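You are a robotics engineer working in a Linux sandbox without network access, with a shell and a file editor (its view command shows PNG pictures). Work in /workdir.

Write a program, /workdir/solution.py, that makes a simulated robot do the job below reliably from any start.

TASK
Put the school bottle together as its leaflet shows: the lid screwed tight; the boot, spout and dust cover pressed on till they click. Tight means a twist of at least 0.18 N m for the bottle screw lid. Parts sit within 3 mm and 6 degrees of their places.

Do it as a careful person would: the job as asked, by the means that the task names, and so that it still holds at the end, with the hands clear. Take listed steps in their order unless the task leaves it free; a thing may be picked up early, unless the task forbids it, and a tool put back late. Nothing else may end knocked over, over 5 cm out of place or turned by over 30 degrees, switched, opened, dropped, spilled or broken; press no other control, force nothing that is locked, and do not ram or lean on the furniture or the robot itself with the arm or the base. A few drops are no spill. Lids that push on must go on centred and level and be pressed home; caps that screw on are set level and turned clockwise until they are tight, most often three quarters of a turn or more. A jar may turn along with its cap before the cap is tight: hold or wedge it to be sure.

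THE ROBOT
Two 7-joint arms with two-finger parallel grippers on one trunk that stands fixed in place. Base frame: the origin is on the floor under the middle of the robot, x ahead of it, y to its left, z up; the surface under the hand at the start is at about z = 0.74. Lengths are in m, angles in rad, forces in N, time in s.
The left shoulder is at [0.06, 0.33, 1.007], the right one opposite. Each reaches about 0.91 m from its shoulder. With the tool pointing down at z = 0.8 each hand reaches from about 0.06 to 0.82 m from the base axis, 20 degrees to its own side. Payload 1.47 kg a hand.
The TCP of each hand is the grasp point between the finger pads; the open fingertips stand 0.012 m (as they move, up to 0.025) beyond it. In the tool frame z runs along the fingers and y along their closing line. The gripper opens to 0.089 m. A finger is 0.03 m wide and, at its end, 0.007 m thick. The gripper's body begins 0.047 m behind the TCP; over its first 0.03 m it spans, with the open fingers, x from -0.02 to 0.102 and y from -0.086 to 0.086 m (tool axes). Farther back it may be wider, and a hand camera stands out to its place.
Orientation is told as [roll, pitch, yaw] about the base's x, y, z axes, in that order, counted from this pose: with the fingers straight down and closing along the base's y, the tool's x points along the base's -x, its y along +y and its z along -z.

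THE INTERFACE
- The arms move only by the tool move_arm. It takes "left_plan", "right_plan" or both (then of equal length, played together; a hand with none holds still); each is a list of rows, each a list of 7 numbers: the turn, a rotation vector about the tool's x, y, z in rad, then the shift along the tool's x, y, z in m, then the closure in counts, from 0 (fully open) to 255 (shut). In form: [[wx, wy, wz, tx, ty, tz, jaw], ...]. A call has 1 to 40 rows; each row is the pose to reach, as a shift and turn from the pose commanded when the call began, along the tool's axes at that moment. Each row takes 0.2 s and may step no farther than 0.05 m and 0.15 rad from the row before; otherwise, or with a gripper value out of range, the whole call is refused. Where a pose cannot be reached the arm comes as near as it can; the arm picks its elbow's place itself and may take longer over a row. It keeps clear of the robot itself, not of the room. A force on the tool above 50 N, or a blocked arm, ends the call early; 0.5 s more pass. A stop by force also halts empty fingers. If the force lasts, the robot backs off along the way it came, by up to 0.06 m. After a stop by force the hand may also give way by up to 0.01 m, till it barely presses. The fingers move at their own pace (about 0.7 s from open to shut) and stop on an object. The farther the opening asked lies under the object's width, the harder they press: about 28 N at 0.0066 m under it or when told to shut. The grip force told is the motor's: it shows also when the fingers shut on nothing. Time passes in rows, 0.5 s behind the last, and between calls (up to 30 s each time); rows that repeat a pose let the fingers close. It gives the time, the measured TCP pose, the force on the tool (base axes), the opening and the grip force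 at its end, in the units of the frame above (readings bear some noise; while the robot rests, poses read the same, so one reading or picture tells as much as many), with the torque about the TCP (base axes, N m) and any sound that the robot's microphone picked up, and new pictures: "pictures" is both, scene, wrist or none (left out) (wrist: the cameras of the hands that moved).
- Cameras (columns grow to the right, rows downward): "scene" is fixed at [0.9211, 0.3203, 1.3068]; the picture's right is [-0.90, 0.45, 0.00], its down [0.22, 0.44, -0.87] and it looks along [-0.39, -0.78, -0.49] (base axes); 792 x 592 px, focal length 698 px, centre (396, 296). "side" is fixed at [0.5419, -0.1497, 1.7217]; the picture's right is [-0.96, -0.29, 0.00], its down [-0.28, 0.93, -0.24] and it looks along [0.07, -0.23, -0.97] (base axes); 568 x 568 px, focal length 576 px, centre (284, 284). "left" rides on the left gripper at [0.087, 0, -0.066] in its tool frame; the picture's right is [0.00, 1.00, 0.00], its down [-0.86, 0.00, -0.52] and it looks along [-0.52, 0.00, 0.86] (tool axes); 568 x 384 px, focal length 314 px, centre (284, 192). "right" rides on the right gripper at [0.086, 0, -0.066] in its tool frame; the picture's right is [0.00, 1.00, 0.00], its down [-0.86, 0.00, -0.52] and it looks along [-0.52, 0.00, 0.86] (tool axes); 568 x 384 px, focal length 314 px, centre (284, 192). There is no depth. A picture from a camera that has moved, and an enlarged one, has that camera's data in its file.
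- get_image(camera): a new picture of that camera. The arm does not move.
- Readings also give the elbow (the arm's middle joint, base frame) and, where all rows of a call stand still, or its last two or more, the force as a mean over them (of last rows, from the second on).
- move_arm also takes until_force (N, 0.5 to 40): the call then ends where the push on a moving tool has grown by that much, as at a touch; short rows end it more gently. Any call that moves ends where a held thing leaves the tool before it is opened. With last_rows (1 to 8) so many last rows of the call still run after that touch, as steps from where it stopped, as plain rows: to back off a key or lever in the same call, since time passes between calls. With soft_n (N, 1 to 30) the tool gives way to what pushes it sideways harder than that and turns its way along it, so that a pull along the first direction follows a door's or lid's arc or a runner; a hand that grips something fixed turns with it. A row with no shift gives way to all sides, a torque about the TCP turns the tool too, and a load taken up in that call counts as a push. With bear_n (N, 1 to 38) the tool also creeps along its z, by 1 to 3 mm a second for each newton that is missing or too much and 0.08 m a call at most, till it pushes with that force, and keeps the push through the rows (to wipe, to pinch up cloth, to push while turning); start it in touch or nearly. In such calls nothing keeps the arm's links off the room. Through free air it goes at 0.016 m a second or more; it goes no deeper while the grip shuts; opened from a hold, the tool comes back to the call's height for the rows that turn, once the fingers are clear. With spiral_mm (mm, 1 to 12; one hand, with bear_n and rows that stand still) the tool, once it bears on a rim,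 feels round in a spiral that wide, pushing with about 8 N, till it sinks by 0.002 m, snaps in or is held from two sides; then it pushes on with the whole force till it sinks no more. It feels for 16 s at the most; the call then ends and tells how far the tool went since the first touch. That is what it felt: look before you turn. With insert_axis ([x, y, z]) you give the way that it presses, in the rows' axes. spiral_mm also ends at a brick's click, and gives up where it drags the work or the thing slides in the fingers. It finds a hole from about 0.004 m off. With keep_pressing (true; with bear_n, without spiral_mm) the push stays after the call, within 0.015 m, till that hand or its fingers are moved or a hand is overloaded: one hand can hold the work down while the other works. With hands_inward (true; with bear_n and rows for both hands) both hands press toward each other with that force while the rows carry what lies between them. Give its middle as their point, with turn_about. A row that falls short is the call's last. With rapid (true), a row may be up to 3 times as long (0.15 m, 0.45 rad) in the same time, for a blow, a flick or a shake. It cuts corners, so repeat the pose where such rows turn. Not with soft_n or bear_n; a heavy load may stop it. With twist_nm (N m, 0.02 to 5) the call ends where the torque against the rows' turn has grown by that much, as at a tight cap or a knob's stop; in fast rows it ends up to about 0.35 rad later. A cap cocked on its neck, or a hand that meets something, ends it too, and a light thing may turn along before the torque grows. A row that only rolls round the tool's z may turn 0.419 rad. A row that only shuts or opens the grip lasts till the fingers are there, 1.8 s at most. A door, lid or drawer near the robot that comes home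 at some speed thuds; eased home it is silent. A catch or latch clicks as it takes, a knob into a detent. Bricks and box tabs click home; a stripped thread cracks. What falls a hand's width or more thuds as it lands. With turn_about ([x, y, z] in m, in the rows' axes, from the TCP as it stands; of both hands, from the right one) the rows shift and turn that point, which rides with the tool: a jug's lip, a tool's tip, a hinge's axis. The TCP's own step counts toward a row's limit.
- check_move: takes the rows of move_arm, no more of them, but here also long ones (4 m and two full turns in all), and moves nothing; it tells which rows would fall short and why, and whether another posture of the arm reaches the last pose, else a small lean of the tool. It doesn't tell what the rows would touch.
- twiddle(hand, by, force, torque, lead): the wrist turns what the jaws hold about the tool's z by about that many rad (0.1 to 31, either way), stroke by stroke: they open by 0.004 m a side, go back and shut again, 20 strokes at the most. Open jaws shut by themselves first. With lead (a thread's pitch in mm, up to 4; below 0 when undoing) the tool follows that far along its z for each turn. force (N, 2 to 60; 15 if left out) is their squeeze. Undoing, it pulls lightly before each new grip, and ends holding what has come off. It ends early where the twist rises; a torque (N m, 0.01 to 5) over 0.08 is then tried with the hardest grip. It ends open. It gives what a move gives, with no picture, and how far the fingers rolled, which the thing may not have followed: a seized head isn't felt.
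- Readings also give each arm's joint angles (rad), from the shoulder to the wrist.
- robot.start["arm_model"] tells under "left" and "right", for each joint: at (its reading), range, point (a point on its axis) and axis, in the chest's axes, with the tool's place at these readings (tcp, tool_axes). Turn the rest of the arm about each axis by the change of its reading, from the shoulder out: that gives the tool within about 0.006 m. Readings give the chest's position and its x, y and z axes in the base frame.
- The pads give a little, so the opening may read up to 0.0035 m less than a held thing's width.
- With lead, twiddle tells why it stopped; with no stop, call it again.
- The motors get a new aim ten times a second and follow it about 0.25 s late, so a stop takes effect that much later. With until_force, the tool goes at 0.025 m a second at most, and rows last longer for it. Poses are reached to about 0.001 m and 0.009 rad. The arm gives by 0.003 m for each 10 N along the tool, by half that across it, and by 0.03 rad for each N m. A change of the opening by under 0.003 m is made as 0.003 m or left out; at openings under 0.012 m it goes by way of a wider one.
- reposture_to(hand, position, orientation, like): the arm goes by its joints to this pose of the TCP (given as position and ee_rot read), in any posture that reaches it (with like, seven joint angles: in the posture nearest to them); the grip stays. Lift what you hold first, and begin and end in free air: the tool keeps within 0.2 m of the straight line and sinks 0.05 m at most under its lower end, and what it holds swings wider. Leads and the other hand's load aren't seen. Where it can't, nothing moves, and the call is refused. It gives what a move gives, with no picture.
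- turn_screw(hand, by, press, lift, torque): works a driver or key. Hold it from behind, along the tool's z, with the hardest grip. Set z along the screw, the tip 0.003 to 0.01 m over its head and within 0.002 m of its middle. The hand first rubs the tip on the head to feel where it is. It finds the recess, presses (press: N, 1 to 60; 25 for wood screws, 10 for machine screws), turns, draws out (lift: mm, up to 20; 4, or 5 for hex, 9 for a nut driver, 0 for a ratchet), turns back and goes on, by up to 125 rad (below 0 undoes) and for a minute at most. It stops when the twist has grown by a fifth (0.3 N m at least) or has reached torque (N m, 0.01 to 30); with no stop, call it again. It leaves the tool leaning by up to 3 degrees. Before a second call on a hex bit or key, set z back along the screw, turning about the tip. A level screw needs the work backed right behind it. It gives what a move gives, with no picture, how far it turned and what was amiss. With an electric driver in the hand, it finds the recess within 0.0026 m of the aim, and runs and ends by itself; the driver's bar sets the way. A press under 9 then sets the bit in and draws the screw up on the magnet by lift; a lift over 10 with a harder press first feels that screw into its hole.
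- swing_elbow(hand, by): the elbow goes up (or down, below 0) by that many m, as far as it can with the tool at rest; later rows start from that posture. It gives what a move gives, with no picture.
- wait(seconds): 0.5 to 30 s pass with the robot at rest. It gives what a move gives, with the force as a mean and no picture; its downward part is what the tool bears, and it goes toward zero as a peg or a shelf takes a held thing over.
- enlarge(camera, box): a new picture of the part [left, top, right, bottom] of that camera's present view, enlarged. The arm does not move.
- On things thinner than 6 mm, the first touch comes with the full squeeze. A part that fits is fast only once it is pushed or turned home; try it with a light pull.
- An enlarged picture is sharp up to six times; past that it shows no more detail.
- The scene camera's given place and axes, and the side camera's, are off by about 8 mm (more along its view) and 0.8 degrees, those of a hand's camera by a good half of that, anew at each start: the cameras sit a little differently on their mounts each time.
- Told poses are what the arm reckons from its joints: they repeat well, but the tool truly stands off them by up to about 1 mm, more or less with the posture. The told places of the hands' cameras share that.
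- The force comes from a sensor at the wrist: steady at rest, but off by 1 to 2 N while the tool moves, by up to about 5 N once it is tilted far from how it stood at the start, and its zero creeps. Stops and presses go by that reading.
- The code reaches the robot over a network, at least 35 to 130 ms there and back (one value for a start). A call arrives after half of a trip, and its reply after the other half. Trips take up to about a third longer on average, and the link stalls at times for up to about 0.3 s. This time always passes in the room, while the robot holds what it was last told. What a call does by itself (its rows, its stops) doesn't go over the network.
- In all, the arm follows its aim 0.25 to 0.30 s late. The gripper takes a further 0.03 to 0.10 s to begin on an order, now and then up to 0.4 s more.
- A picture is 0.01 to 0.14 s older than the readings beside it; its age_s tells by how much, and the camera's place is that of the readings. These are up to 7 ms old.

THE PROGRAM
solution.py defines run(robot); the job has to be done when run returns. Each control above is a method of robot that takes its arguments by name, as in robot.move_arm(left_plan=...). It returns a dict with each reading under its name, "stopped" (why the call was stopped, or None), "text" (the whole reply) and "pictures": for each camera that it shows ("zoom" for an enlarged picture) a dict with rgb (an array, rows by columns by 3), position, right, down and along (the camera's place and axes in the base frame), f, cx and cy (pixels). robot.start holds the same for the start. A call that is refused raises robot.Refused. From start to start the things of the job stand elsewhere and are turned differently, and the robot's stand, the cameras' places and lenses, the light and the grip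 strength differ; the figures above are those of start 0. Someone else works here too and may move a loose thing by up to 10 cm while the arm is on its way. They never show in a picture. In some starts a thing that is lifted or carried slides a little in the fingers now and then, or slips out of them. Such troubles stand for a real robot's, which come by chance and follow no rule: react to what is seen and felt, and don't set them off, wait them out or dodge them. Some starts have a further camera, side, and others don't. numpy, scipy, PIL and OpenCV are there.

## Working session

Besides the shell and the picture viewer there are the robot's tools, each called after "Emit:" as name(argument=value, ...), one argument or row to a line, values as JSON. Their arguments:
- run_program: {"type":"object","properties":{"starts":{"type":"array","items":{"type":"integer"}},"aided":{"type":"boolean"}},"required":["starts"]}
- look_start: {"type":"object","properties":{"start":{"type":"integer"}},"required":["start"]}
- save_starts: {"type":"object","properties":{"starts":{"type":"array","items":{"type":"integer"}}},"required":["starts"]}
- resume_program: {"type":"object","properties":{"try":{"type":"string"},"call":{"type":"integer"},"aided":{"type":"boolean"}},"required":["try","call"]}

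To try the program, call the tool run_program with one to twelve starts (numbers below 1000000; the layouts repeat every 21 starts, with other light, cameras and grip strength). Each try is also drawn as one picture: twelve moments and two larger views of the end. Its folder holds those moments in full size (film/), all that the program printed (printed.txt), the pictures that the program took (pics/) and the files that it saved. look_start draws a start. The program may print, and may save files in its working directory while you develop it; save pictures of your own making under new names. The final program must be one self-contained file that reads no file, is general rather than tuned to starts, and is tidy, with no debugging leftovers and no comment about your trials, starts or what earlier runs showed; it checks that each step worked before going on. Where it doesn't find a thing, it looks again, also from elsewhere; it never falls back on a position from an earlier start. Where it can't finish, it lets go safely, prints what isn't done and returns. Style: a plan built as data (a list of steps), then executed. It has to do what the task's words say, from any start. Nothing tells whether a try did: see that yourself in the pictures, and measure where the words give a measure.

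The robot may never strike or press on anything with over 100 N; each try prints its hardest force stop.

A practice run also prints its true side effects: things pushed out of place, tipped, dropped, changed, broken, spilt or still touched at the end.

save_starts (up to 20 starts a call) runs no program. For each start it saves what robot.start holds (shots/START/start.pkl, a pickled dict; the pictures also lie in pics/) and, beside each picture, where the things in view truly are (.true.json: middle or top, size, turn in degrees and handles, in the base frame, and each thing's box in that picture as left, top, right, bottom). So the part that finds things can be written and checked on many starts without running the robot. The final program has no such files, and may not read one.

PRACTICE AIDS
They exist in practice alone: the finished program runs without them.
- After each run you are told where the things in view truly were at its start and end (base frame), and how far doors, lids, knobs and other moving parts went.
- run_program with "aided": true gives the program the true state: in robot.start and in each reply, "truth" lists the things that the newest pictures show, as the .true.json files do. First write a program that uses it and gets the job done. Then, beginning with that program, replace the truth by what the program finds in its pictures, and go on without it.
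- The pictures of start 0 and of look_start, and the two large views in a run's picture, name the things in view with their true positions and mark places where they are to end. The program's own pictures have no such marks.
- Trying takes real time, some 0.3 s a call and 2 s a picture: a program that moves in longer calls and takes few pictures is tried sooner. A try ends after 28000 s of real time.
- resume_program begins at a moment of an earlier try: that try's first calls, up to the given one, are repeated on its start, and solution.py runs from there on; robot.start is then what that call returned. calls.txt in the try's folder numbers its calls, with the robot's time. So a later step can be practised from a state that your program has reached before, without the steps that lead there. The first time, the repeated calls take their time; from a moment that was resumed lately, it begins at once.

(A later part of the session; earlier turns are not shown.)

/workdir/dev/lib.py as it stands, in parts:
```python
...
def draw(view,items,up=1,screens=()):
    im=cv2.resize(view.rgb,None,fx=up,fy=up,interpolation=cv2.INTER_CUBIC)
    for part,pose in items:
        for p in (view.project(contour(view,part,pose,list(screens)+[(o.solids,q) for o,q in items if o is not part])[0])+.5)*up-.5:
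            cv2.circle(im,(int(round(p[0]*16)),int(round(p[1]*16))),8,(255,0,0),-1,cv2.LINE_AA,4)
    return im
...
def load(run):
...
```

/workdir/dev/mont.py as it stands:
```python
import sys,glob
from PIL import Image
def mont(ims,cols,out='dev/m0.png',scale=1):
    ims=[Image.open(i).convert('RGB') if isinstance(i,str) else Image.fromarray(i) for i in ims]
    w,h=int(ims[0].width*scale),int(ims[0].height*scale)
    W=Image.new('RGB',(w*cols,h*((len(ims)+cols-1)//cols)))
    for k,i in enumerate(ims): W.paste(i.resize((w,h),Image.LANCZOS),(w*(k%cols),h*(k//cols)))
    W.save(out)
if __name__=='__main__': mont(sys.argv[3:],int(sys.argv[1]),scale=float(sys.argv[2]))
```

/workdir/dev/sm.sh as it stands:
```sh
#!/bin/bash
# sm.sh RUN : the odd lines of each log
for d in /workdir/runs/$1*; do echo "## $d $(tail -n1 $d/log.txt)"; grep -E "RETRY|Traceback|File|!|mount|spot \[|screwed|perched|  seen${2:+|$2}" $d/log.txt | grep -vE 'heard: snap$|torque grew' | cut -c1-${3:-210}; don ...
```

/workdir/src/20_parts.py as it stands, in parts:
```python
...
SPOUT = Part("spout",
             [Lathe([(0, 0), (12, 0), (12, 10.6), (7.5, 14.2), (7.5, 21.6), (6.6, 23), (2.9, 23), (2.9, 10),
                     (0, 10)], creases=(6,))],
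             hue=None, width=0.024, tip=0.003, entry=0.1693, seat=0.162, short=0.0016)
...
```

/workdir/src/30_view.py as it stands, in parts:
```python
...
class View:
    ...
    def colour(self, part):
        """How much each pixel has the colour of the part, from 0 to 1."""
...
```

```bash
cd /workdir; cat src/40_arm.py src/50_bench.py
```

```text
# ---------------------------------------------------------------- the arms

DOWN = np.diag([-1.0, 1.0, -1.0])
WIDEST = 0.0889     # opening of the gripper
STRETCH = 0.628     # farthest that the wrist is asked to go from the shoulder
SWING = 2.7         # farthest that the last joint is asked to turn from its middle


class Retry(Exception):
    """An attempt went wrong in a way that beginning the step again can mend."""


def tool(yaw, pitch=0.0):
    """Fingers down, or leaning by `pitch` toward the heading `yaw`; the camera is on the other side."""
    return turn(yaw * UP) @ turn([0, -pitch, 0]) @ DOWN


def fingertip(opening):
    """How far the linkage holds the fingertips beyond the TCP."""
    return np.sqrt(0.055 ** 2 - (0.0355 - (WIDEST - opening) / 2) ** 2) - 0.030


def fingers(opening):
    half, tip = opening / 2, fingertip(opening)
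    return [Box((-0.016, 0.016), (side * half, side * (half + thick)), z) for side in (-1, 1)
            for thick, z in ((0.008, (tip - 0.012, tip)), (0.016, (-0.06, tip - 0.012)))]


def hand(opening):
    knuckle = 0.055 + 0.35 * opening
    return fingers(opening) + [Box((-0.02, 0.02), (-knuckle, knuckle), (-0.09, -0.035)),
                               Box((-0.034, 0.034), (-0.052, 0.052), (-0.16, -0.06)),
                               Box((-0.057, -0.03), (-0.019, 0.019), (-0.12, -0.08)),
                               Box((0.07, 0.11), (-0.017, 0.017), (-0.1, -0.058)),
                               Box((0.03, 0.08), (-0.015, 0.015), (-0.125, -0.085)),
                               Box((-0.052, 0.052), (-0.052, 0.052), (-0.29, -0.16))]


class Arm:
    def __init__(self, robot, side, sounds):
        self.robot, self.side, self.opening, self.sounds = robot, side, WIDEST, sounds
        self.shoulder = np.add(robot.start["chest position"], robot.start["arm_model"][side]["point"][1])
        self.read(robot.start)
        self.aim = self.pose

    def read(self, reply):
        def reading(name):
            return np.array(reply[f"{self.side}_{name}"], float)

        self.pose = Pose(reading("position"), Rotation.from_euler("xyz", reading("ee_rot")).as_matrix() @ DOWN)
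        self.width, self.squeeze = float(reading("gripper_width")), float(reading("gripper_force"))
        self.force, self.moment = reading("wrist_force"), reading("moment")
        self.stopped = reply.get("stopped")
        self.sounds += re.findall("snap|pop", str(reply.get("heard")))

    def middle_yaw(self, point):
        return bearing(point - self.shoulder) + np.pi

    def angles(self, pose):
        """The yaw, unwrapped as the last joint turns, and the lean as a turn in the yawed frame."""
        lean, middle = turn_between(-UP, pose.axis), self.middle_yaw(pose.p)
        yaw = middle + wrap(bearing(-(lean.T @ pose.R)[:, 0]) - middle)
        return np.r_[yaw, turn(-yaw * UP) @ turn_vector(lean)]

    def swing(self, pose):
        return self.angles(pose)[0] - self.middle_yaw(pose.p)

    def stretch(self, pose):
        flange = pose.p - 0.247 * pose.axis
        wrist = flange + 0.076 * turn_between(-UP, pose.axis) @ unit(flat(self.shoulder - flange))
        return np.linalg.norm(wrist - self.shoulder)

    def reaches(self, pose):
        return 0.22 < self.stretch(pose) < STRETCH and abs(self.swing(pose)) < SWING

    def drawn_in(self, pose):
        """The pose, brought toward the shoulder as far as the arm needs."""
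        for _ in range(30):
            if self.stretch(pose) < STRETCH:
                break
            pose = pose + 0.005 * unit(flat(self.shoulder - pose.p))
        return pose

    def line(self, start, end, step=0.03):
        a, b = self.angles(start), self.angles(end)
        count = int(np.ceil(max(np.linalg.norm(end.p - start.p) / step, np.linalg.norm(b - a) / 0.12, 1)))
        return [Pose(p, turn(angles[0] * UP) @ turn(angles[1:]) @ DOWN)
                for p, angles in zip(np.linspace(start.p, end.p, count + 1), np.linspace(a, b, count + 1))][1:]

    def play(self, poses, loaded=False, **options):
        """One call of move_arm through the poses. Under load they are aims, which the tool stands off."""
        origin, jaw = self.aim if loaded else self.pose, np.clip(255 * (1 - self.opening / WIDEST), 0, 255)
        rows = [np.r_[turn_vector(origin.R.T @ pose.R), origin.local(pose.p), jaw].tolist() for pose in poses]
        self.read(self.robot.move_arm(**{self.side + "_plan": rows}, **options))
        self.aim = self.pose if self.stopped else poses[-1]

    def follow(self, poses, **options):
        """Go through the poses; False if the move was stopped on the way."""
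        while poses:
            count = next((k for k, pose in enumerate(poses)
                          if k == 36 or np.linalg.norm(turn_vector(self.pose.R.T @ pose.R)) > 1.9), len(poses))
            now, poses = poses[:count], poses[count:]
            self.play(now, **options)
            if self.stopped and "left the tool" in self.stopped:
                self.play([self.pose] * 3)
                if self.squeeze < 3:
                    raise Retry("what was held has slipped out")
                passed = np.argmin([np.linalg.norm(self.pose.p - pose.p) + 0.2 * np.abs(self.pose.R - pose.R).max()
                                    for pose in now])
                poses = now[passed:] + poses
            elif self.stopped:
                return False
            elif np.linalg.norm(self.pose.p - now[-1].p) > 0.008:
                raise Retry(f"the {self.side} arm fell short")
        return True

    def move(self, target, step=0.03, **options):
        return self.follow(self.line(self.pose, target, step), **options)

    def settle(self, target, within=0.3 * MM):
        for _ in range(3):
            if np.linalg.norm(self.pose.p - target.p) < within:
                break
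            self.play(self.line(self.pose, target, 0.01) + [target])

    def push(self, line, depth):
        """Aim deeper by `depth`, and undo what the load has bent the tool off the upright line through `line`."""
        aim = Pose(self.aim.p + flat(line.p - self.pose.p) - depth * UP,
                   turn(0.7 * turn_vector(line.R @ self.pose.R.T)) @ self.aim.R)
        self.play(self.line(self.aim, aim, 1.2 * MM) + [aim], loaded=True)

    def relax(self):
        """Take the load off where the tool stands."""
        self.play(self.line(self.aim, self.pose, 4 * MM) + [self.pose], loaded=True)

    def grip(self, opening):
        self.opening = np.clip(opening, 0, WIDEST)
        self.play([self.pose])


# ---------------------------------------------------------------- the bench

class Bench:
    """Knows where things are, and moves the right hand among them."""

    def __init__(self, robot):
        self.robot, self.sounds = robot, []
        self.right, self.left = Arm(robot, "right", self.sounds), Arm(robot, "left", self.sounds)
        self.camera = Camera("right")
        self.first_view = View(robot.start["pictures"]["right"], self.camera)
        self.hand_from_camera = self.first_view.told.inverse() * self.right.pose
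        self.level = 0.74
        self.places = {}
        self.work = None
        self.held = self.in_hand = None
        self.clutter = np.zeros((0, 3))

    # ---- seeing

    def bodies(self, *but):
        """What may hide a part: the other parts, and the left hand."""
        bodies = [(part.solids, pose) for part, pose in self.places.items() if part not in but]
        if self.held and self.held not in but:
            bodies.append((self.held.solids, self.right.pose * self.in_hand))
        return bodies + [(hand(self.left.width), self.left.pose)]

    def place(self, part):
        if part not in self.places:
            raise Retry(f"the {part.name} has not been found")
        return self.places[part]

    def view(self, reply, name):
        view = View(reply["pictures"][name], self.camera)
        view.hand = view.told * self.hand_from_camera
        view.screens.append((fingers(self.right.width), view.hand))
        return view

    def look(self):
        self.right.play([self.right.pose] * 2)
        return self.view(self.robot.get_image(camera="right"), "right")

    def zoom(self, view, part, pose):
        corners = view.project(pose.apply(part.cloud))
        low, high = np.clip([corners.min(0), corners.max(0)], 0, view.size)
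        size = view.size * np.clip(((high - low + 0.012 * view.scale(pose.p)) / view.size).max(), 1 / 5, 1)
        corner = np.clip((low + high - size) / 2, 0, view.size - size)
        return self.view(self.robot.enlarge(camera="right", box=[int(v) for v in (*corner, *(corner + size))]), "zoom")

    def locate(self, view, part, spread=ON_TABLE):
        """Measure a part that should be in the view, near its known place."""
        screens = self.bodies(part)
        pose, score = slide_to_match(view, part, self.places[part], 0.012, screens)
        pose, _ = fit([view], part, pose, spread, reach=3 * MM, screens=screens)
        pose, support = fit([self.zoom(view, part, pose)], part, pose, spread, reach=1.2 * MM, screens=screens)
        log("locate", part, pose, score, support)
        if score < 0.3 or support < 0.35:
            del self.places[part]
            raise Retry(f"the {part.name} is not where it was")
        self.places[part] = pose
        return pose

    def check_places(self, view):
        """Make sure that the loose parts in the view are still where they were."""
        for part in self.loose():
            if part in self.places:
                share = coverage(view, part, self.places[part], self.bodies(part))
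                log("  seen", part, share) if share is not None and share < 0.4 else None
                if share is not None and share < 0.1:
                    raise Retry(f"the {part.name} is not where it was")
        return view

    def survey_views(self, middle, swings):
        views = []
        for swing in swings:
            yaw = self.right.middle_yaw(middle) + swing
            self.travel(self.right.drawn_in(Pose(flat(middle) - 0.12 * heading(yaw) + (self.level + 0.32) * UP, tool(yaw))))
            views.append(self.look())
        return views

    def loose(self):
        """The parts that are still to go on."""
        return [part for part in PARTS if not self.work or part not in self.work.members]

    def search(self, views):
        """Find afresh the work and the loose parts, however they lie."""
        self.places = {}
        for part in [self.work] * bool(self.work) + self.loose():
            pose, score = find(views, part, self.level, [0.0], self.bodies())
            if score < 0.7 and part is not self.work:
                other, other_score = find(views, part, self.level, part.leans[1:], self.bodies())
                if other_score > score + 0.05:
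                    pose, score = other, other_score
            log("search", part, pose, score)
            if score > 0.4:
                self.places[part] = pose

    def map_table(self, views):
        """Mark on a grid where the table is bare and where unknown things stand on it."""
        self.cell = 0.005
        x, y = np.meshgrid(np.arange(0.1, 1.05, self.cell), np.arange(-0.9, 0.2, self.cell), indexing="ij")
        self.grid = np.stack([x, y, np.full_like(x, self.level)], -1)
        points = self.grid.reshape(-1, 3)
        seen, table, wood = np.zeros((3, len(points)))
        for view in views:
            sees = view.sees(points, self.bodies())
            column, row = np.clip(view.project(points), 0, view.size - 1).round().astype(int).T
            seen += sees
            table += sees & view.table[row, column]
            wood += sees & view.wood[row, column]
        known = np.zeros(len(points), bool)
        for part, pose in self.places.items():
            known |= np.linalg.norm(flat(points - pose.apply(part.middle)), axis=1) < part.size + 0.008

        def cleaned(mask, *operations):
            mask = mask.reshape(x.shape).astype(np.uint8)
            for operation in operations:
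                mask = cv2.morphologyEx(mask, operation, np.ones((3, 3)))
            return mask

        self.bare = cleaned(known | (table > 0.4 * seen), cv2.MORPH_OPEN, cv2.MORPH_CLOSE)
        border = self.grid[cleaned(~known & (seen > 1) & (wood == 0), cv2.MORPH_CLOSE, cv2.MORPH_OPEN,
                                   cv2.MORPH_GRADIENT) > 0][::8]
        self.clutter = np.vstack([border + height * UP for height in np.arange(0.01, 0.17, 0.03)])

    # ---- keeping clear

    def obstacles(self, *but):
        clouds = [pose.apply(part.cloud[::2]) for part, pose in self.places.items() if part not in but]
        return np.vstack(clouds + [self.left.pose.apply(box.surface(0.012)) for box in hand(self.left.width)])

    def clearance(self, poses, opening, cloud, load=True):
        """The least gap between the cloud and the hand, with what it holds, at any of the poses."""
        gap, boxes = 0.05, hand(opening)
        for pose in poses:
            near = pose.local(cloud[np.linalg.norm(cloud - (pose.p - 0.07 * pose.axis), axis=1) < 0.28])
            if len(near):
                gap = min(gap, *(box.distance(near).min() for box in boxes))
                for solid in self.held.solids if self.held and load else ():
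                    gap = min(gap, solid.bounds.distance(self.in_hand.local(near) - solid.centre).min())
        return gap

    def travel(self, target):
        """Go up, across and down to a pose, as low as is safe."""
        arm, cloud = self.right, np.vstack([self.obstacles(), self.clutter])
        opening, best = max(arm.width, arm.opening), None
        wanted = min(0.025, *(self.clearance([end], opening, cloud) - 0.002 for end in (arm.pose, target)))
        for lift in np.arange(0, 0.33, 0.02):
            height = max(arm.pose.p[2], target.p[2]) + lift
            over = [arm.drawn_in(end + (height - end.p[2]) * UP) for end in (arm.pose, target)]
            legs = [arm.line(arm.pose, over[0]), [arm.drawn_in(pose) for pose in arm.line(*over)], arm.line(over[1], target)]
            spare = min(self.clearance(legs[1], opening, cloud) - (0.025 if lift else max(wanted, 0.012)),
                        self.clearance(legs[0] + legs[2], opening, cloud) - min(wanted, 0.004))
            if best is None or spare > best[0]:
                best = spare, legs
            if spare >= 0:
                break
        for leg in best[1]:
            gap = arm.pose.inverse() * leg[-1]
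            guard = {"until_force": 10} if leg[-1].p[2] < arm.pose.p[2] - 0.004 else {}
            if np.linalg.norm(gap.p) > 1.5 * MM or np.linalg.norm(turn_vector(gap.R)) > 0.015:
                if not arm.follow(leg, **guard):
                    raise Retry("the hand met something on its way")
```

```bash
cd /workdir; sed -n 1,290p src/60_job.py
```

```text
# ---------------------------------------------------------------- handling

LEAD = 0.37 * MM    # how far the lid sinks for each radian
TIGHT = 0.3         # N m to tighten it to


class Job(Bench):
    holding = False

    def hold_pose(self, place):
        """The left hand round the bottle between boot and band, nearly level, its camera on top.

        It comes in at an angle to its arm, which keeps the wrist joints off their ends.
        """
        yaw = bearing(place - self.left.shoulder) - 0.4
        return Pose(flat(place) + (self.level + 0.052) * UP - 0.006 * heading(yaw), tool(yaw + np.pi, 0.14 - np.pi / 2))

    def choose_spot(self, work):
        """Bare table that both hands reach, as far as may be from the parts and the edge."""
        room = cv2.distanceTransform(self.bare, cv2.DIST_L2, 5) * self.cell
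        best, best_score = None, -np.inf
        for spot, margin in zip(self.grid[::2, ::2].reshape(-1, 3), room[::2, ::2].ravel()):
            if margin < 0.045 or np.linalg.norm(flat(spot - self.left.shoulder)) > 0.82:
                continue
            yaw = bearing(self.hold_pose(spot).axis)
            if not 0.3 < np.linalg.norm(flat(spot - self.right.shoulder)) < 0.6:
                continue
            score = 2 * min(margin, 0.07) + 0.3 * min(margin, 0.11)
            for part, pose in self.places.items():
                offset = flat(pose.apply(part.middle) - spot)
                distance = np.linalg.norm(offset)
                if part is not work:
                    score -= 5 * max(0, 0.06 + part.size * (part is not BOTTLE) + 0.035 * (part is BOTTLE) - distance)
                if part not in (work, BOTTLE):
                    score -= 0.7 * max(0, 0.14 - distance)
                if part in (LID, SPOUT, COVER):
                    behind = np.clip(offset @ heading(yaw), -0.25, 0) * heading(yaw)
                    score -= 1.5 * max(0, 0.13 - np.linalg.norm(offset - behind))
            score -= 5 * max(0, 0.15 - np.linalg.norm(flat(self.clutter - spot), axis=1).min(initial=1))
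            if score > best_score:
                best, best_score = spot, score
        log("spot", best, best_score)
        if best is None:
            raise Retry("no clear spot in reach of both hands")
        return best

    def survey(self):
        self.park_left()
        views = self.survey_views(self.right.shoulder + [0.56, 0, 0], (-2.6, -1.3, 0.0, 1.4))
        self.camera.balance(views)
        rough = {part: found[0][0] for part in PARTS
                 if (found := candidates(views, part, self.level, [0.0])) and found[0][1] > 0.55}
        calibrate(views, rough, 5 * MM, 0.008)
        log("mount", self.camera.mount * 1e3, len(rough))
        self.search(views)
        self.map_table(views)
        self.spot = self.choose_spot(BOOT)

    def feel_table(self):
        arm = self.right
        arm.opening = 0.0
        touch = min((Pose(self.spot + fingertip(0) * UP, tool(arm.middle_yaw(self.spot) + swing))
                     for swing in np.linspace(-2.4, 2.4, 13)),
                    key=lambda pose: -self.clearance([pose], 0.02, self.obstacles()))
        self.travel(touch + 0.06 * UP)
        arm.move(touch + 0.012 * UP, until_force=6)
        touched = not arm.move(touch + -0.015 * UP, step=0.0015, until_force=3)
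        rise = arm.pose.p[2] - fingertip(0) - 0.5 * MM - self.level
        log("table", rise)
        arm.move(touch + 0.06 * UP)
        if not touched:
            raise Retry("no table under the chosen spot")
        self.level += rise
        self.spot = self.spot + rise * UP
        self.places = {part: pose + rise * UP for part, pose in self.places.items()}

    # ---- taking a part

    def grasp_at(self, part, pose, R):
        """The tool pose that has the part between the pads, their lowest corner at the part's grip height."""
        slope = R[:, 0] @ pose.axis
        across = -0.007 * np.clip(slope / 0.4, -1, 1)
        crossing = pose.apply((part.tip + (0.015 - abs(across)) * abs(slope)) * UP)
        return Pose(crossing - R @ [across, 0, fingertip(part.width)], R)

    def backed(self, part, grasp):
        return grasp + -(part.height - part.tip + 0.03) * grasp.axis

    def plan_grasp(self, part):
        arm, pose, options = self.right, self.places[part], []
        others = self.obstacles(part)
        if LOOP in part.members:
            yaws = bearing(pose.R @ part.members[LOOP].R[:, 0]) + np.add.outer([0, np.pi], [-0.3, -0.15, 0, 0.15, 0.3]).ravel()
        else:
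            yaws = arm.middle_yaw(pose.p) + np.linspace(-2.6, 2.6, 27)
        for yaw, pitch in itertools.product(yaws, (0, -0.1, -0.2, -0.3, -0.42, -0.55, -0.7, -0.85, 0.15, 0.3, 0.5)):
            grasp = self.grasp_at(part, pose, tool(yaw, pitch))
            above = self.backed(part, grasp)
            if arm.reaches(grasp + 0.01 * UP) and arm.reaches(above):
                cost = abs(pitch) + 0.01 * abs(arm.swing(grasp) - arm.swing(arm.pose)) + 0.02 * (pitch > 0)
                options.append((cost, grasp, above))
        best, best_cost = None, np.inf
        for cost, grasp, above in sorted(options, key=lambda option: option[0]):
            if cost >= best_cost:
                break
            way = arm.line(above, grasp, 0.02) + [above]
            gap = self.clearance(way, part.width + 0.02, others)
            cost += 4 * max(0, 0.03 - gap) + 100 * max(0, 0.008 - gap)
            cost += 6 * max(0, 0.035 - self.clearance(way, part.width + 0.02, self.clutter))
            if cost < best_cost and gap > 0.001:
                best, best_cost = grasp, cost
        if best is None:
            raise Retry(f"no way to take the {part.name}")
        log("grasp", part, arm.swing(best), arm.angles(best)[1:], best_cost)
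        return best

    def pick(self, part):
        arm = self.right
        if self.place(part).lean > 0.2:
            raise Retry(f"the {part.name} is not upright")
        planned = self.plan_grasp(part)
        arm.opening = min(WIDEST, part.width + 0.02)
        self.travel(self.backed(part, planned))
        grasp = self.grasp_at(part, self.locate(self.check_places(self.look()), part), planned.R)
        arm.move(self.backed(part, grasp))
        if not arm.move(grasp, step=0.005, until_force=6):
            raise Retry(f"the hand met something on its way to the {part.name}")
        pose = self.locate(self.look(), part)
        arm.settle(self.grasp_at(part, pose, planned.R), 0.5 * MM)
        arm.grip(part.width - (0.018 if part is BOOT else 0.012))
        log("closed", part, arm.width, arm.squeeze, arm.force)
        if arm.squeeze < 3 or not arm.opening < arm.width < part.width + 0.002:
            raise Retry(f"the {part.name} is not between the fingers")
        del self.places[part]
        self.held, self.in_hand = part, arm.pose.inverse() * pose
        self.in_hand.p[1] -= self.in_hand.apply(part.tip * UP)[1]
        if not arm.move(arm.pose + 0.012 * UP):
            raise Retry(f"the {part.name} did not come up")

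    def see_load(self, view):
        """Measure how the held part sits in the fingers now."""
        part = self.held
        slid, _ = fit([view], part, view.hand * self.in_hand, SLID_IN_HAND, view.hand.R, reach=4 * MM)
        close = self.zoom(view, part, slid)
        pose, support = fit_either(close, part, close.hand * self.in_hand, STILL_IN_HAND, SLID_IN_HAND, close.hand.R, slid)
        log("load", part, support, coverage(view, part, pose))
        self.in_hand = close.hand.inverse() * pose

    def release(self):
        arm, part = self.right, self.held
        self.places[part] = arm.pose * self.in_hand
        arm.grip(part.width + 0.012)
        self.held = None
        self.withdraw()

    def withdraw(self):
        """Back the open fingers out along their axis, till they are over the things near them."""
        arm = self.right
        cloud = self.obstacles()
        near = cloud[np.linalg.norm(flat(cloud - arm.pose.p), axis=1) < 0.04]
        depth = fingertip(0) + 0.012 - arm.pose.local(near)[:, 2].min(initial=1)
        if depth > 0:
            arm.move(arm.drawn_in(arm.pose + -min(depth, 0.12) * arm.pose.axis), step=0.015)

    # ---- putting a part

    def aside(self, pose, distance):
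        """The pose, moved so that the camera sees past the held part to what would lie under it."""
        return pose + -distance * unit(flat(pose.R[:, 0]))

    def peek(self, over):
        """The pose beside `over` that shows the camera most of the work."""
        work = self.work
        points = self.places[work].apply(work.cloud[work.cloud[:, 2] > work.height - 0.03])

        def worth(distance):
            pose = self.aside(over, distance)
            view = copy.copy(self.first_view)
            view.told = pose * self.hand_from_camera.inverse()
            seen = view.sees(points, [(fingers(self.right.width), pose), (self.held.solids, pose * self.in_hand)])
            return seen.mean() - 3 * abs(distance) - (not self.right.reaches(pose))

        return self.aside(over, max(np.arange(-0.06, 0.061, 0.005), key=worth))

    def plan_put(self, foot, rise):
        """The tool pose that has the held part's foot at `foot`, coming down by `rise`."""
        arm, part, options = self.right, self.held, []
        others = np.vstack([self.obstacles(self.work), self.clutter])
        for spin in np.radians(np.arange(0, 360, 5)):
            put = Pose(foot, turn(spin * UP)) * self.in_hand.inverse()
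            way = [put, put + rise * UP, self.aside(put + rise * UP, 0.04)]
            if not all(map(arm.reaches, way)):
                continue
            cost = 50 * max(0, 0.02 - self.clearance(way, part.width + 0.012, others, load=False))
            if part is LOOP:
                cost += abs(wrap(spin - bearing(foot - self.left.shoulder) + np.pi / 2))
            cost += 0.1 * abs(arm.swing(put) - (2.4 if part is LID else arm.swing(arm.pose)))
            options.append((cost, spin))
        if not options:
            raise Retry(f"no way to bring the {part.name} to its place")
        return turn(min(options)[1] * UP)

    def stand(self, place):
        """Set the held part on the table and let go."""
        arm, part = self.right, self.held
        R = self.plan_put(place, 0.02)
        self.travel(Pose(place + 0.02 * UP, R) * self.in_hand.inverse())
        put = Pose(place, R) * self.in_hand.inverse()
        arm.move(put + -0.003 * UP, step=0.002, until_force=3)
        log("stand", (arm.pose.p - put.p) * 1e3, arm.width)
        self.release()
        self.places[part] = Pose(place, R)

    def take_to_spot(self, part):
        if np.linalg.norm(self.place(part).p - self.spot) > 0.015:
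            self.spot = self.choose_spot(part)
            self.pick(part)
            self.stand(self.spot)
        self.work = part

    def calibrate_on_boot(self):
        """Look at the boot from three sides: it stands in one place only if the camera's mount is right."""
        arm, views, before = self.right, [], self.camera.mount
        for swing in np.array([2.1, 0.0, -2.1]) * (1 if arm.swing(arm.pose) > 0 else -1):
            over = Pose(self.place(BOOT).p + 0.07 * UP, tool(arm.middle_yaw(self.spot) + swing))
            while self.clearance([over], arm.width, self.obstacles(BOOT)) < 0.015:
                over = over + 0.02 * UP
            self.travel(over)
            view = self.look()
            self.places[BOOT], score = slide_to_match(view, BOOT, self.places[BOOT], 0.015, self.bodies(BOOT))
            if score < 0.4:
                raise Retry("the boot is not where it was")
            views.append(self.zoom(view, BOOT, self.places[BOOT]))
        poses = {BOOT: fit(views, BOOT, self.places[BOOT], ON_TABLE, reach=4 * MM)[0]}
        calibrate(views, poses, 3 * MM, 1e-5)
        supports = [fit([view], BOOT, poses[BOOT], [1e-5] * 6, reach=MM)[1] for view in views]
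        log("mount", self.camera.mount * 1e3, np.array(supports))
        log("locate", BOOT, poses[BOOT], 0, 0)
        if min(supports) < 0.4:
            self.camera.mount = before
            raise Retry("the views of the boot do not agree")
        self.places.update(poses)

    def lower(self, put):
        """Lower the held part toward its seat, pushing if it fits tightly. Returns how far short it is."""
        arm, part = self.right, self.held
        arm.move(put + -MM * UP, step=0.002, until_force=3)
        log("lowered", part, (arm.pose.p - put.p) * 1e3, arm.force, arm.width)
        for _ in range(60):
            if arm.pose.p[2] - put.p[2] < part.short + 0.002 or arm.force[2] > (0.55 * arm.squeeze):
                break
            arm.push(put, 2.5 * MM)
            log("  pushed", (arm.pose.p - put.p) * 1e3, arm.force)
        arm.relax()
        return arm.pose.p[2] - put.p[2]

    def bring(self, part):
        """Take the part and leave it on the work, trying a little to each side if it does not enter."""
        arm, rise = self.right, part.entry - part.seat + 0.012
        self.pick(part)
        offsets = [0 * UP, 0 * UP] + [1.5 * MM * heading(angle) for angle in np.radians([0, 180, 60, 240, 120, 300])]
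        for offset in offsets:
            R = self.plan_put(self.place(self.work).p + part.seat * UP, rise)
            self.travel(self.peek(Pose(self.places[self.work].p + (part.seat + rise) * UP, R) * self.in_hand.inverse()))
            view = self.look()
            self.see_load(view)
            put = Pose(self.locate(view, self.work).p + part.seat * UP + offset, R) * self.in_hand.inverse()
            arm.move(put + rise * UP, step=0.012, until_force=8)
            arm.settle(put + (rise - 0.007) * UP)
            short = self.lower(put)
            if short < (0.003 if part is COVER else part.entry - part.seat - 0.0025):
                return self.release()
            arm.move(put + rise * UP, step=0.004)
        raise Retry(f"the {part.name} does not go on")

    def overlook(self, height):
        """Look down on the work from just over the given height."""
        arm, foot = self.right, self.place(self.work).p
        yaw = arm.middle_yaw(foot) + np.clip(arm.swing(arm.pose), -2.5, 2.5)
        self.travel(arm.drawn_in(Pose(foot + (height + 0.035) * UP, tool(yaw))))
        return self.look()

    def inspect(self, part, short, within):
        """Whether the part sits on the work about `short` over its seat. If so it counts to the work from now on."""
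        under = self.work.under if part in self.work.members else self.work
        foot = self.place(self.work)
        spin = bearing(foot.R.T @ self.places[part].R[:, 0]) if part in self.places else 0.0
        seat = Pose((part.seat + short) * UP, turn(spin * UP))
        both = under.plus(part, seat)
        view, screens = self.overlook(both.height), self.bodies(self.work, part)
```

```bash
cd /workdir; sed -n 290,520p src/60_job.py; cat dev/lib.py dev/ed.py
```

```text
        view, screens = self.overlook(both.height), self.bodies(self.work, part)
        foot, score = slide_to_match(view, both, foot, 0.012, screens)
        foot, _ = fit([view], both, foot, ON_TABLE, reach=3 * MM, screens=screens)
        close = self.zoom(view, both, foot)
        foot, support = fit([close], both, foot, ON_TABLE, reach=1.2 * MM, screens=screens)
        screens.append((under.solids, foot))
        pose, part_support = fit_either(close, part, foot * seat, ON_TABLE, ON_BOTTLE, screens=screens)
        share, off = coverage(view, part, pose, screens) or 0, foot.inverse() * pose + -seat.p
        log("inspect", part, foot, score, support, "off", off.p * 1e3, np.degrees(pose.lean), part_support, share)
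        if (part_support < 0.4 or share < 0.3 or pose.lean > 0.08 or abs(off.p[2]) > within
                or np.linalg.norm(flat(off.p)) > part.play + 2 * MM):
            return False
        self.places = {other: place for other, place in self.places.items() if other not in (self.work, part)}
        self.work = under.plus(part, Pose(off.p + seat.p, turn(bearing(off.R[:, 0]) * UP)))
        self.places[self.work] = foot
        return True

    def push_down(self, part, done):
        """Push on the part's top with the fingertips, harder step by step, till `done` says so."""
        arm, top = self.right, part.seat + part.height
        highest = max(self.work.height, top if part in self.work.members else part.entry + part.height)
        foot = self.locate(self.overlook(highest), self.work).p
        arm.grip(part.rim)
        home = Pose(foot + (top + fingertip(part.rim)) * UP, tool(arm.angles(arm.pose)[0]))
        arm.settle(home + (highest - top + 0.006) * UP)
        if not arm.move(home + -0.003 * UP, step=0.0015, until_force=3):
            for _ in range(60):
                arm.push(home, 2.5 * MM)
                log("  press", (arm.pose.p - home.p) * 1e3, arm.force)
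                if done(arm.pose.p[2] - home.p[2]) or arm.stopped or arm.force[2] > 40:
                    break
            arm.relax()
        arm.move(home + (highest - top + 0.012) * UP, step=0.005)

    def perched(self, part):
        """Whether the part is on the work already, home or not."""
        if part in self.places and np.linalg.norm(flat(self.places[part].p - self.place(self.work).p)) > 0.02:
            return False
        view, foot = self.overlook(max(self.work.height, part.entry + part.height)), self.places[self.work]
        shares = [coverage(view, part, foot + height * UP, self.bodies(part)) or 0
                  for height in np.arange(part.seat, part.entry + 0.004, 0.002)]
        log("perched", part, np.array(shares))
        return max(shares) > 0.45

    def put_on(self, part):
        if not self.perched(part):
            self.sounds.clear()
            self.bring(part)
        if not self.inspect(part, part.short, 0.0025):
            if not self.perched(part):
                raise Retry(f"the {part.name} has come off")
            self.push_down(part, lambda short: short < part.short + 0.002 and self.right.force[2] > 10)
            if not self.inspect(part, part.short, 0.0025):
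                raise Retry(f"the {part.name} is not in its place")

    def press(self, part):
        """Press till the part clicks, and a little more; after a doubtful sound, as hard as is safe."""
        heard = []

        def done(_):
            heard.append(self.sounds == ["snap"])
            return heard[-3:] == [True] * 3

        self.push_down(part, done)
        if self.sounds[-1:] != ["snap"]:
            raise Retry(f"the {part.name} did not click home")
        if not self.inspect(part, 0.0, 0.0015):
            raise Retry(f"the {part.name} is not in its place")

    # ---- the lid

    def park_left(self):
        self.left.move(Pose(self.left.shoulder + [0.3, -0.08, 0.08], tool(0.5)), step=0.04)
        self.holding = False

    def hold_bottle(self):
        arm, grasp = self.left, self.hold_pose(self.place(self.work).p)
        back = -unit(flat(grasp.axis))
        self.travel(self.right.drawn_in(self.right.pose + (0.06 * UP - 0.11 * back)))
        self.holding = True
        arm.move(grasp + 0.12 * back + 0.2 * UP)
        if not arm.move(grasp + 0.09 * back, until_force=12):
            raise Retry("the left hand met something")
        grasp = self.hold_pose(self.locate(self.overlook(self.work.height), self.work).p)
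        if not arm.move(grasp, step=0.005, until_force=8):
            raise Retry("the left hand met something")
        arm.settle(grasp, 0.5 * MM)
        arm.grip(0.04)
        log("left", (arm.pose.p - grasp.p) * 1e3, arm.width, arm.squeeze, arm.force)
        if not 0.049 < arm.width < 0.057:
            raise Retry("the left hand has not got the bottle")

    def let_go_bottle(self):
        arm, back = self.left, -unit(flat(self.left.pose.axis))
        if self.holding:
            arm.grip(WIDEST)
            arm.move(arm.pose + 0.1 * back, step=0.015)
            arm.move(arm.pose + 0.03 * back + 0.2 * UP)
            self.park_left()

    def stroke(self, axis):
        """Turn the lid clockwise as far as the wrist goes. Returns the angle, and whether it got tight."""
        arm, start = self.right, self.right.swing(self.right.pose)

        def turned(angles):
            poses = (arm.aim.turned(turn(-angle * UP), axis) + -LEAD * angle * UP for angle in angles)
            return list(itertools.takewhile(lambda pose: arm.reaches(pose) and arm.swing(pose) > -SWING, poses))

        while poses := turned(0.05 * np.arange(1, 37)):
            arm.play(poses, loaded=True, twist_nm=0.13)
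            log("turn", start - arm.swing(arm.pose), arm.pose.p * 1e3, arm.force, arm.moment, bool(arm.stopped))
            for _ in range(8 if arm.stopped else 0):
                arm.play((turned([0.02]) or [arm.aim]) * 2, loaded=True)
                log("tighten", arm.moment)
                if arm.moment[2] > TIGHT:
                    return start - arm.swing(arm.pose), True
        return start - arm.swing(arm.pose), False

    def grip_lid(self, axis, height, swing):
        arm = self.right
        grasp = self.grasp_at(LID, Pose(axis + height * UP), tool(arm.middle_yaw(axis) + swing))
        if not arm.move(grasp, step=0.004, **({"until_force": 6} if arm.pose.p[2] > grasp.p[2] + 0.004 else {})):
            raise Retry("the hand met something on its way to the lid")
        arm.settle(grasp)
        arm.grip(LID.width - 0.012)
        if abs(arm.width - LID.width) > 0.003:
            raise Retry("the lid is not between the fingers")
        return grasp

    def screw_tight(self):
        arm = self.right
        self.hold_bottle()
        foot = self.place(self.work).p
        arm.opening = LID.width + 0.012
        self.travel(Pose(foot + (self.work.height + 0.035) * UP, tool(arm.middle_yaw(foot) + 2.6)))
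        axis, height, turned = self.locate(self.look(), self.work).p, self.work.members[LID].p[2], 0.0
        while True:
            grasp = self.grip_lid(axis, max(height - LEAD * turned, LID.seat), 2.6)
            for _ in range(6):
                if arm.force[2] < 7 and turned == 0:
                    arm.push(grasp, 2 * MM)
            angle, tight = self.stroke(axis)
            turned += angle
            arm.relax()
            arm.grip(LID.width + 0.012)
            if tight or turned > 24 or angle < 1:
                break
        log("screwed", turned, tight)
        self.withdraw()
        if not tight:
            raise Retry("the lid does not get tight")
        if not self.inspect(LID, 0.0, 0.0015):
            raise Retry("the lid is tight before it is down")

    # ---- when something has gone wrong

    def free_hands(self):
        arm = self.right
        if self.held and arm.squeeze > 3:
            self.stand(self.free_place())
        self.held = None
        arm.grip(min(WIDEST, arm.width + 0.012))
        self.withdraw()
        self.let_go_bottle()

    def free_place(self):
        room = cv2.distanceTransform(self.bare, cv2.DIST_L2, 5) * self.cell
        points = self.grid[room > 0.05]
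        points = points[np.linalg.norm(flat(points - self.right.shoulder), axis=1) < 0.62]
        things = np.vstack([self.obstacles()[::20], self.clutter, self.spot])
        gaps = np.linalg.norm(flat(points[:, None] - things), axis=2).min(1)
        return points[np.argmax(np.minimum(gaps, 0.1) - 0.05 * np.linalg.norm(points - self.spot, axis=1))]

    def regroup(self):
        self.free_hands()
        self.right.opening = WIDEST
        views = self.survey_views(self.right.shoulder + [0.56, 0, 0], (-2.6, -1.3, 0.0, 1.4))
        self.search(views)
        self.map_table(views)
        if self.work and SPOUT not in self.work.members:
            self.take_to_spot(self.work)

    def retire(self):
        self.free_hands()
        self.travel(self.right.drawn_in(Pose(self.right.shoulder + [0.4, -0.05, 0.06], tool(0))))


# ---------------------------------------------------------------- the plan

PLAN = [
    ("find the parts and a clear spot", Job.survey),
    ("feel the height of the table", Job.feel_table),
    ("stand the boot on the clear spot", Job.take_to_spot, BOOT),
    ("check the camera against the boot", Job.calibrate_on_boot),
    ("set the bottle in the boot", Job.put_on, BOTTLE),
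    ("press the bottle into the boot", Job.press, BOTTLE),
    ("slide the grip band down the bottle", Job.put_on, BAND),
    ("lay the carry loop round the neck", Job.put_on, LOOP),
    ("hang the fruit basket in the mouth", Job.put_on, BASKET),
    ("set the lid on the neck", Job.put_on, LID),
    ("hold the bottle and screw the lid tight", Job.screw_tight),
    ("let go of the bottle", Job.let_go_bottle),
    ("set the spout on the lid", Job.put_on, SPOUT),
    ("press the spout home", Job.press, SPOUT),
    ("set the dust cover over the spout", Job.put_on, COVER),
    ("press the dust cover home", Job.press, COVER),
    ("take the hands clear", Job.retire),
]
ATTEMPTS = 3


def run(robot):
    job = Job(robot)
    for number, (text, action, *arguments) in enumerate(PLAN):
        log("==", text)
        for attempt in range(ATTEMPTS):
            try:
                if attempt:
                    job.regroup()
                action(job, *arguments)
                break
            except (Retry, robot.Refused) as trouble:
                print(f"{text}: {trouble}")
                log("RETRY", str(trouble))
        else:
            print("not done: " + "; ".join(step[0] for step in PLAN[number:]))
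            return


import glob,pickle,sys,time,json
sys.path.insert(0,'/workdir/dev')
from mont import mont
for _f in sorted(glob.glob('/workdir/src/*.py')): exec(compile(open(_f).read(),_f,'exec'))
np.set_printoptions(precision=2,suppress=True,linewidth=200)
TN={'bottle boot':BOOT,'school bottle':BOTTLE,'grip band':BAND,'carry loop':LOOP,'fruit basket insert':BASKET,'bottle screw lid':LID,'drinking spout':SPOUT,'dust cover':COVER}
def tposes(truth):
    P={}
    for t in truth:
        if t['name'] in TN:
            a=np.radians(t['yaw']); p=np.r_[t['centre'][:2],.74]
            if t['name']=='carry loop': p-=0.012*heading(a)
            P[TN[t['name']]]=Pose(p,turn(a*UP))
    return P
def draw(view,items,up=1,screens=()):
    im=cv2.resize(view.rgb,None,fx=up,fy=up,interpolation=cv2.INTER_CUBIC)
    for part,pose in items:
        for p in (view.project(contour(view,part,pose,list(screens)+[(o.solids,q) for o,q in items if o is not part])[0])+.5)*up-.5:
            cv2.circle(im,(int(round(p[0]*16)),int(round(p[1]*16))),8,(255,0,0),-1,cv2.LINE_AA,4)
    return im
def fingers0(p,R,w=.0888):
    e=0.012+np.sqrt(0.055**2-(0.035465-(0.0889-w)/2)**2)-0.042039
    return [([Box((-.017,.017),(s*w/2,s*(w/2+.018)),(-.06,e+.001)) for s in(-1,1)],Pose(p,R))]
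PN={p.name:p for p in PARTS}
def load(run):
    import os
    d=sorted(glob.glob('/workdir/runs/%s*'%run))[-1]; out=[None]
    for e in pickle.load(open(d+'/pics.pkl','rb')):
        C=Camera(e['cam']); C.mount=e['mount']; C.cast=e['cast']
        v=View({**e['pic'],'rgb':cv2.imdecode(e['pic']['rgb'],1)},C); v.e=e; N=dict(PN); w=None
        for k,(n,p,R) in enumerate(e.get('work') or []): w=w.plus(N[n],Pose(p,R)) if k else N[n]
        if w: N[w.name]=w
        v.work=w; v.places={N[k]:Pose(*q) for k,q in e['places'].items()}
        if 'hand' in e:
            v.hand=v.told*Pose(*e['hfc']); v.screens=[(fingers(e['width']),v.hand)]
            if e['held']: v.places[PN[e['held'][0]]]=v.hand*Pose(*e['held'][1:])
        out.append(v)
    return out
def show(run,ks,cols=3,scale=1):
    V=load(run); mont([draw(V[k],list(V[k].places.items())) for k in ks],cols,scale=scale)
import re
def sub(f,a,b):
    f='/workdir/'+f; s=open(f).read(); assert s.count(a)==1,(f,a,s.count(a)); open(f,'w').write(s.replace(a,b))
def between(f,a,z,b):
    """replace from the start of a up to (not including) z"""
    f='/workdir/'+f; s=open(f).read(); assert s.count(a)==1,(f,a,s.count(a)); i=s.index(a); j=s.index(z,i+len(a)) if z else len(s); open(f,'w').write(s[:i]+b+s[j:])
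G,P,V,A,B,J,H='src/10_geo.py','src/20_parts.py','src/30_view.py','src/40_arm.py','src/50_bench.py','src/60_job.py','dev/hook.py'
```

```bash
cd /workdir; dev/sm.sh 028; ls runs | tail -8; grep -nE "SPOUT|spout" runs/028*start6/log.txt | head -40 | cut -c1-200
```

```text
## /workdir/runs/028_start2 cpu 83
 14/4   mount [1.5 7.3 -9.7 0.1 -1.6 5.2] 8
 14/4   spot [0.60 -0.19 0.74] 0.0332
 20/4   spot [0.60 -0.19 0.74] 0.0332
 58/14  mount [1.4 7.1 -9.4 0.1 -1.6 5.2] [0.91 0.89 0.92]
 62/15    seen spout 0.39
107/25     ! stopped in row 6 (right hand): the held thing left the tool; the commanded pose is now the measured one
334/67  screwed 12.60 True
## /workdir/runs/028_start3 cpu 85
 13/4   mount [-2.3 1.6 -4.7 1.3 -3.9 -2.0] 8
 13/4   spot [0.60 -0.22 0.74] 0.0852
 19/4   spot [0.60 -0.22 0.74] 0.0852
 53/14  mount [-1.9 2.1 -3.3 1.3 -3.9 -2.0] [0.91 0.95 0.98]
103/25     ! stopped in row 7 (right hand): the held thing left the tool; the commanded pose is now the measured one
320/67  screwed 12.63 True
## /workdir/runs/028_start5 cpu 182
 15/4   mount [-4.4 -2.1 3.1 -4.3 5.1 -2.0] 7
 15/4   spot [0.61 -0.21 0.74] 0.12
 21/4   spot [0.61 -0.21 0.74] 0.12
 59/14  mount [-4.1 -1.4 2.5 -4.3 5.1 -2.0] [0.92 0.93 0.97]
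109/25     ! stopped in row 6 (right hand): the held thing left the tool; the commanded pose is now the measured one
200/49     ! heard: thud stopped in row 5 (right hand): the held thing left the tool; the commanded pose is now the measured one
201/49  RETRY what was held has slipped out
216/53  RETRY the fruit basket is not upright
231/57  RETRY the fruit basket is not upright
## /workdir/runs/028_start6 cpu 126
 13/4   mount [-0.6 -7.4 1.2 -2.5 -3.0 -5.6] 7
 13/4   spot [0.41 -0.41 0.74] 0.14
 20/4   spot [0.41 -0.41 0.74] 0.14
 56/14  mount [-0.6 -6.6 2.0 -2.5 -3.0 -5.6] [0.92 0.92 0.97]
108/25     ! stopped in row 6 (right hand): the held thing left the tool; the commanded pose is now the measured one
302/67  screwed 12.62 True
317/71  RETRY the spout is not where it was
343/79  RETRY the spout is not where it was
365/85  RETRY the spout is not where it was
025_start2
025_start3
026_start3
027_start1
028_start2
028_start3
028_start5
028_start6
10: 13/4   search spout [566.9 -256.2 740.0] 0.73 T[567 -256 740] tilt 0
114:311/69  == set the spout on the lid
115:311/69  grasp spout 2.00 [0.00 0.00 0.00] 0.0148
116:317/71  locate spout [570.3 -262.6 739.4] 0.66 0.23 T[567 -256 740] tilt 0
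117:317/71  RETRY the spout is not where it was
120:333/75  search spout [566.5 -255.8 739.4] 0.64 T[567 -256 740] tilt 0
121:333/75  grasp spout 1.80 [0.00 0.00 0.00] 0.0076
122:338/77  locate spout [567.1 -257.2 739.4] 0.62 0.95 T[567 -256 740] tilt 0
123:343/79  locate spout [554.0 -273.7 739.4] 0.42 0.11 T[567 -256 740] tilt 0
124:343/79  RETRY the spout is not where it was
127:360/83  search spout [566.8 -256.0 739.4] 0.65 T[567 -256 740] tilt 0
128:360/83  grasp spout 2.00 [0.00 0.00 0.00] 0.0080
129:365/85  locate spout [570.4 -262.6 739.4] 0.66 0.23 T[567 -256 740] tilt 0
130:365/85  RETRY the spout is not where it was
```

```bash
cd /workdir; cat dev/mont.py; cat > dev/t1.py <<'E'
from lib import *
V=load('028_start6')
ims=[]
for k in (70,78):
    v=V[k]; ims+=[draw(v,[(SPOUT,v.places[SPOUT])]), np.repeat((v.colour(SPOUT)*255).astype(np.uint8)[...,None],3,2), np.repeat((v.glare*255).astype(np.uint8)[...,None],3,2)]
mont(ims,3)
E
python dev/t1.py
```

```text
import sys,glob
from PIL import Image
def mont(ims,cols,out='dev/m0.png',scale=1):
    ims=[Image.open(i).convert('RGB') if isinstance(i,str) else Image.fromarray(i) for i in ims]
    w,h=int(ims[0].width*scale),int(ims[0].height*scale)
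    W=Image.new('RGB',(w*cols,h*((len(ims)+cols-1)//cols)))
    for k,i in enumerate(ims): W.paste(i.resize((w,h),Image.LANCZOS),(w*(k%cols),h*(k//cols)))
    W.save(out)
if __name__=='__main__': mont(sys.argv[3:],int(sys.argv[1]),scale=float(sys.argv[2]))
```

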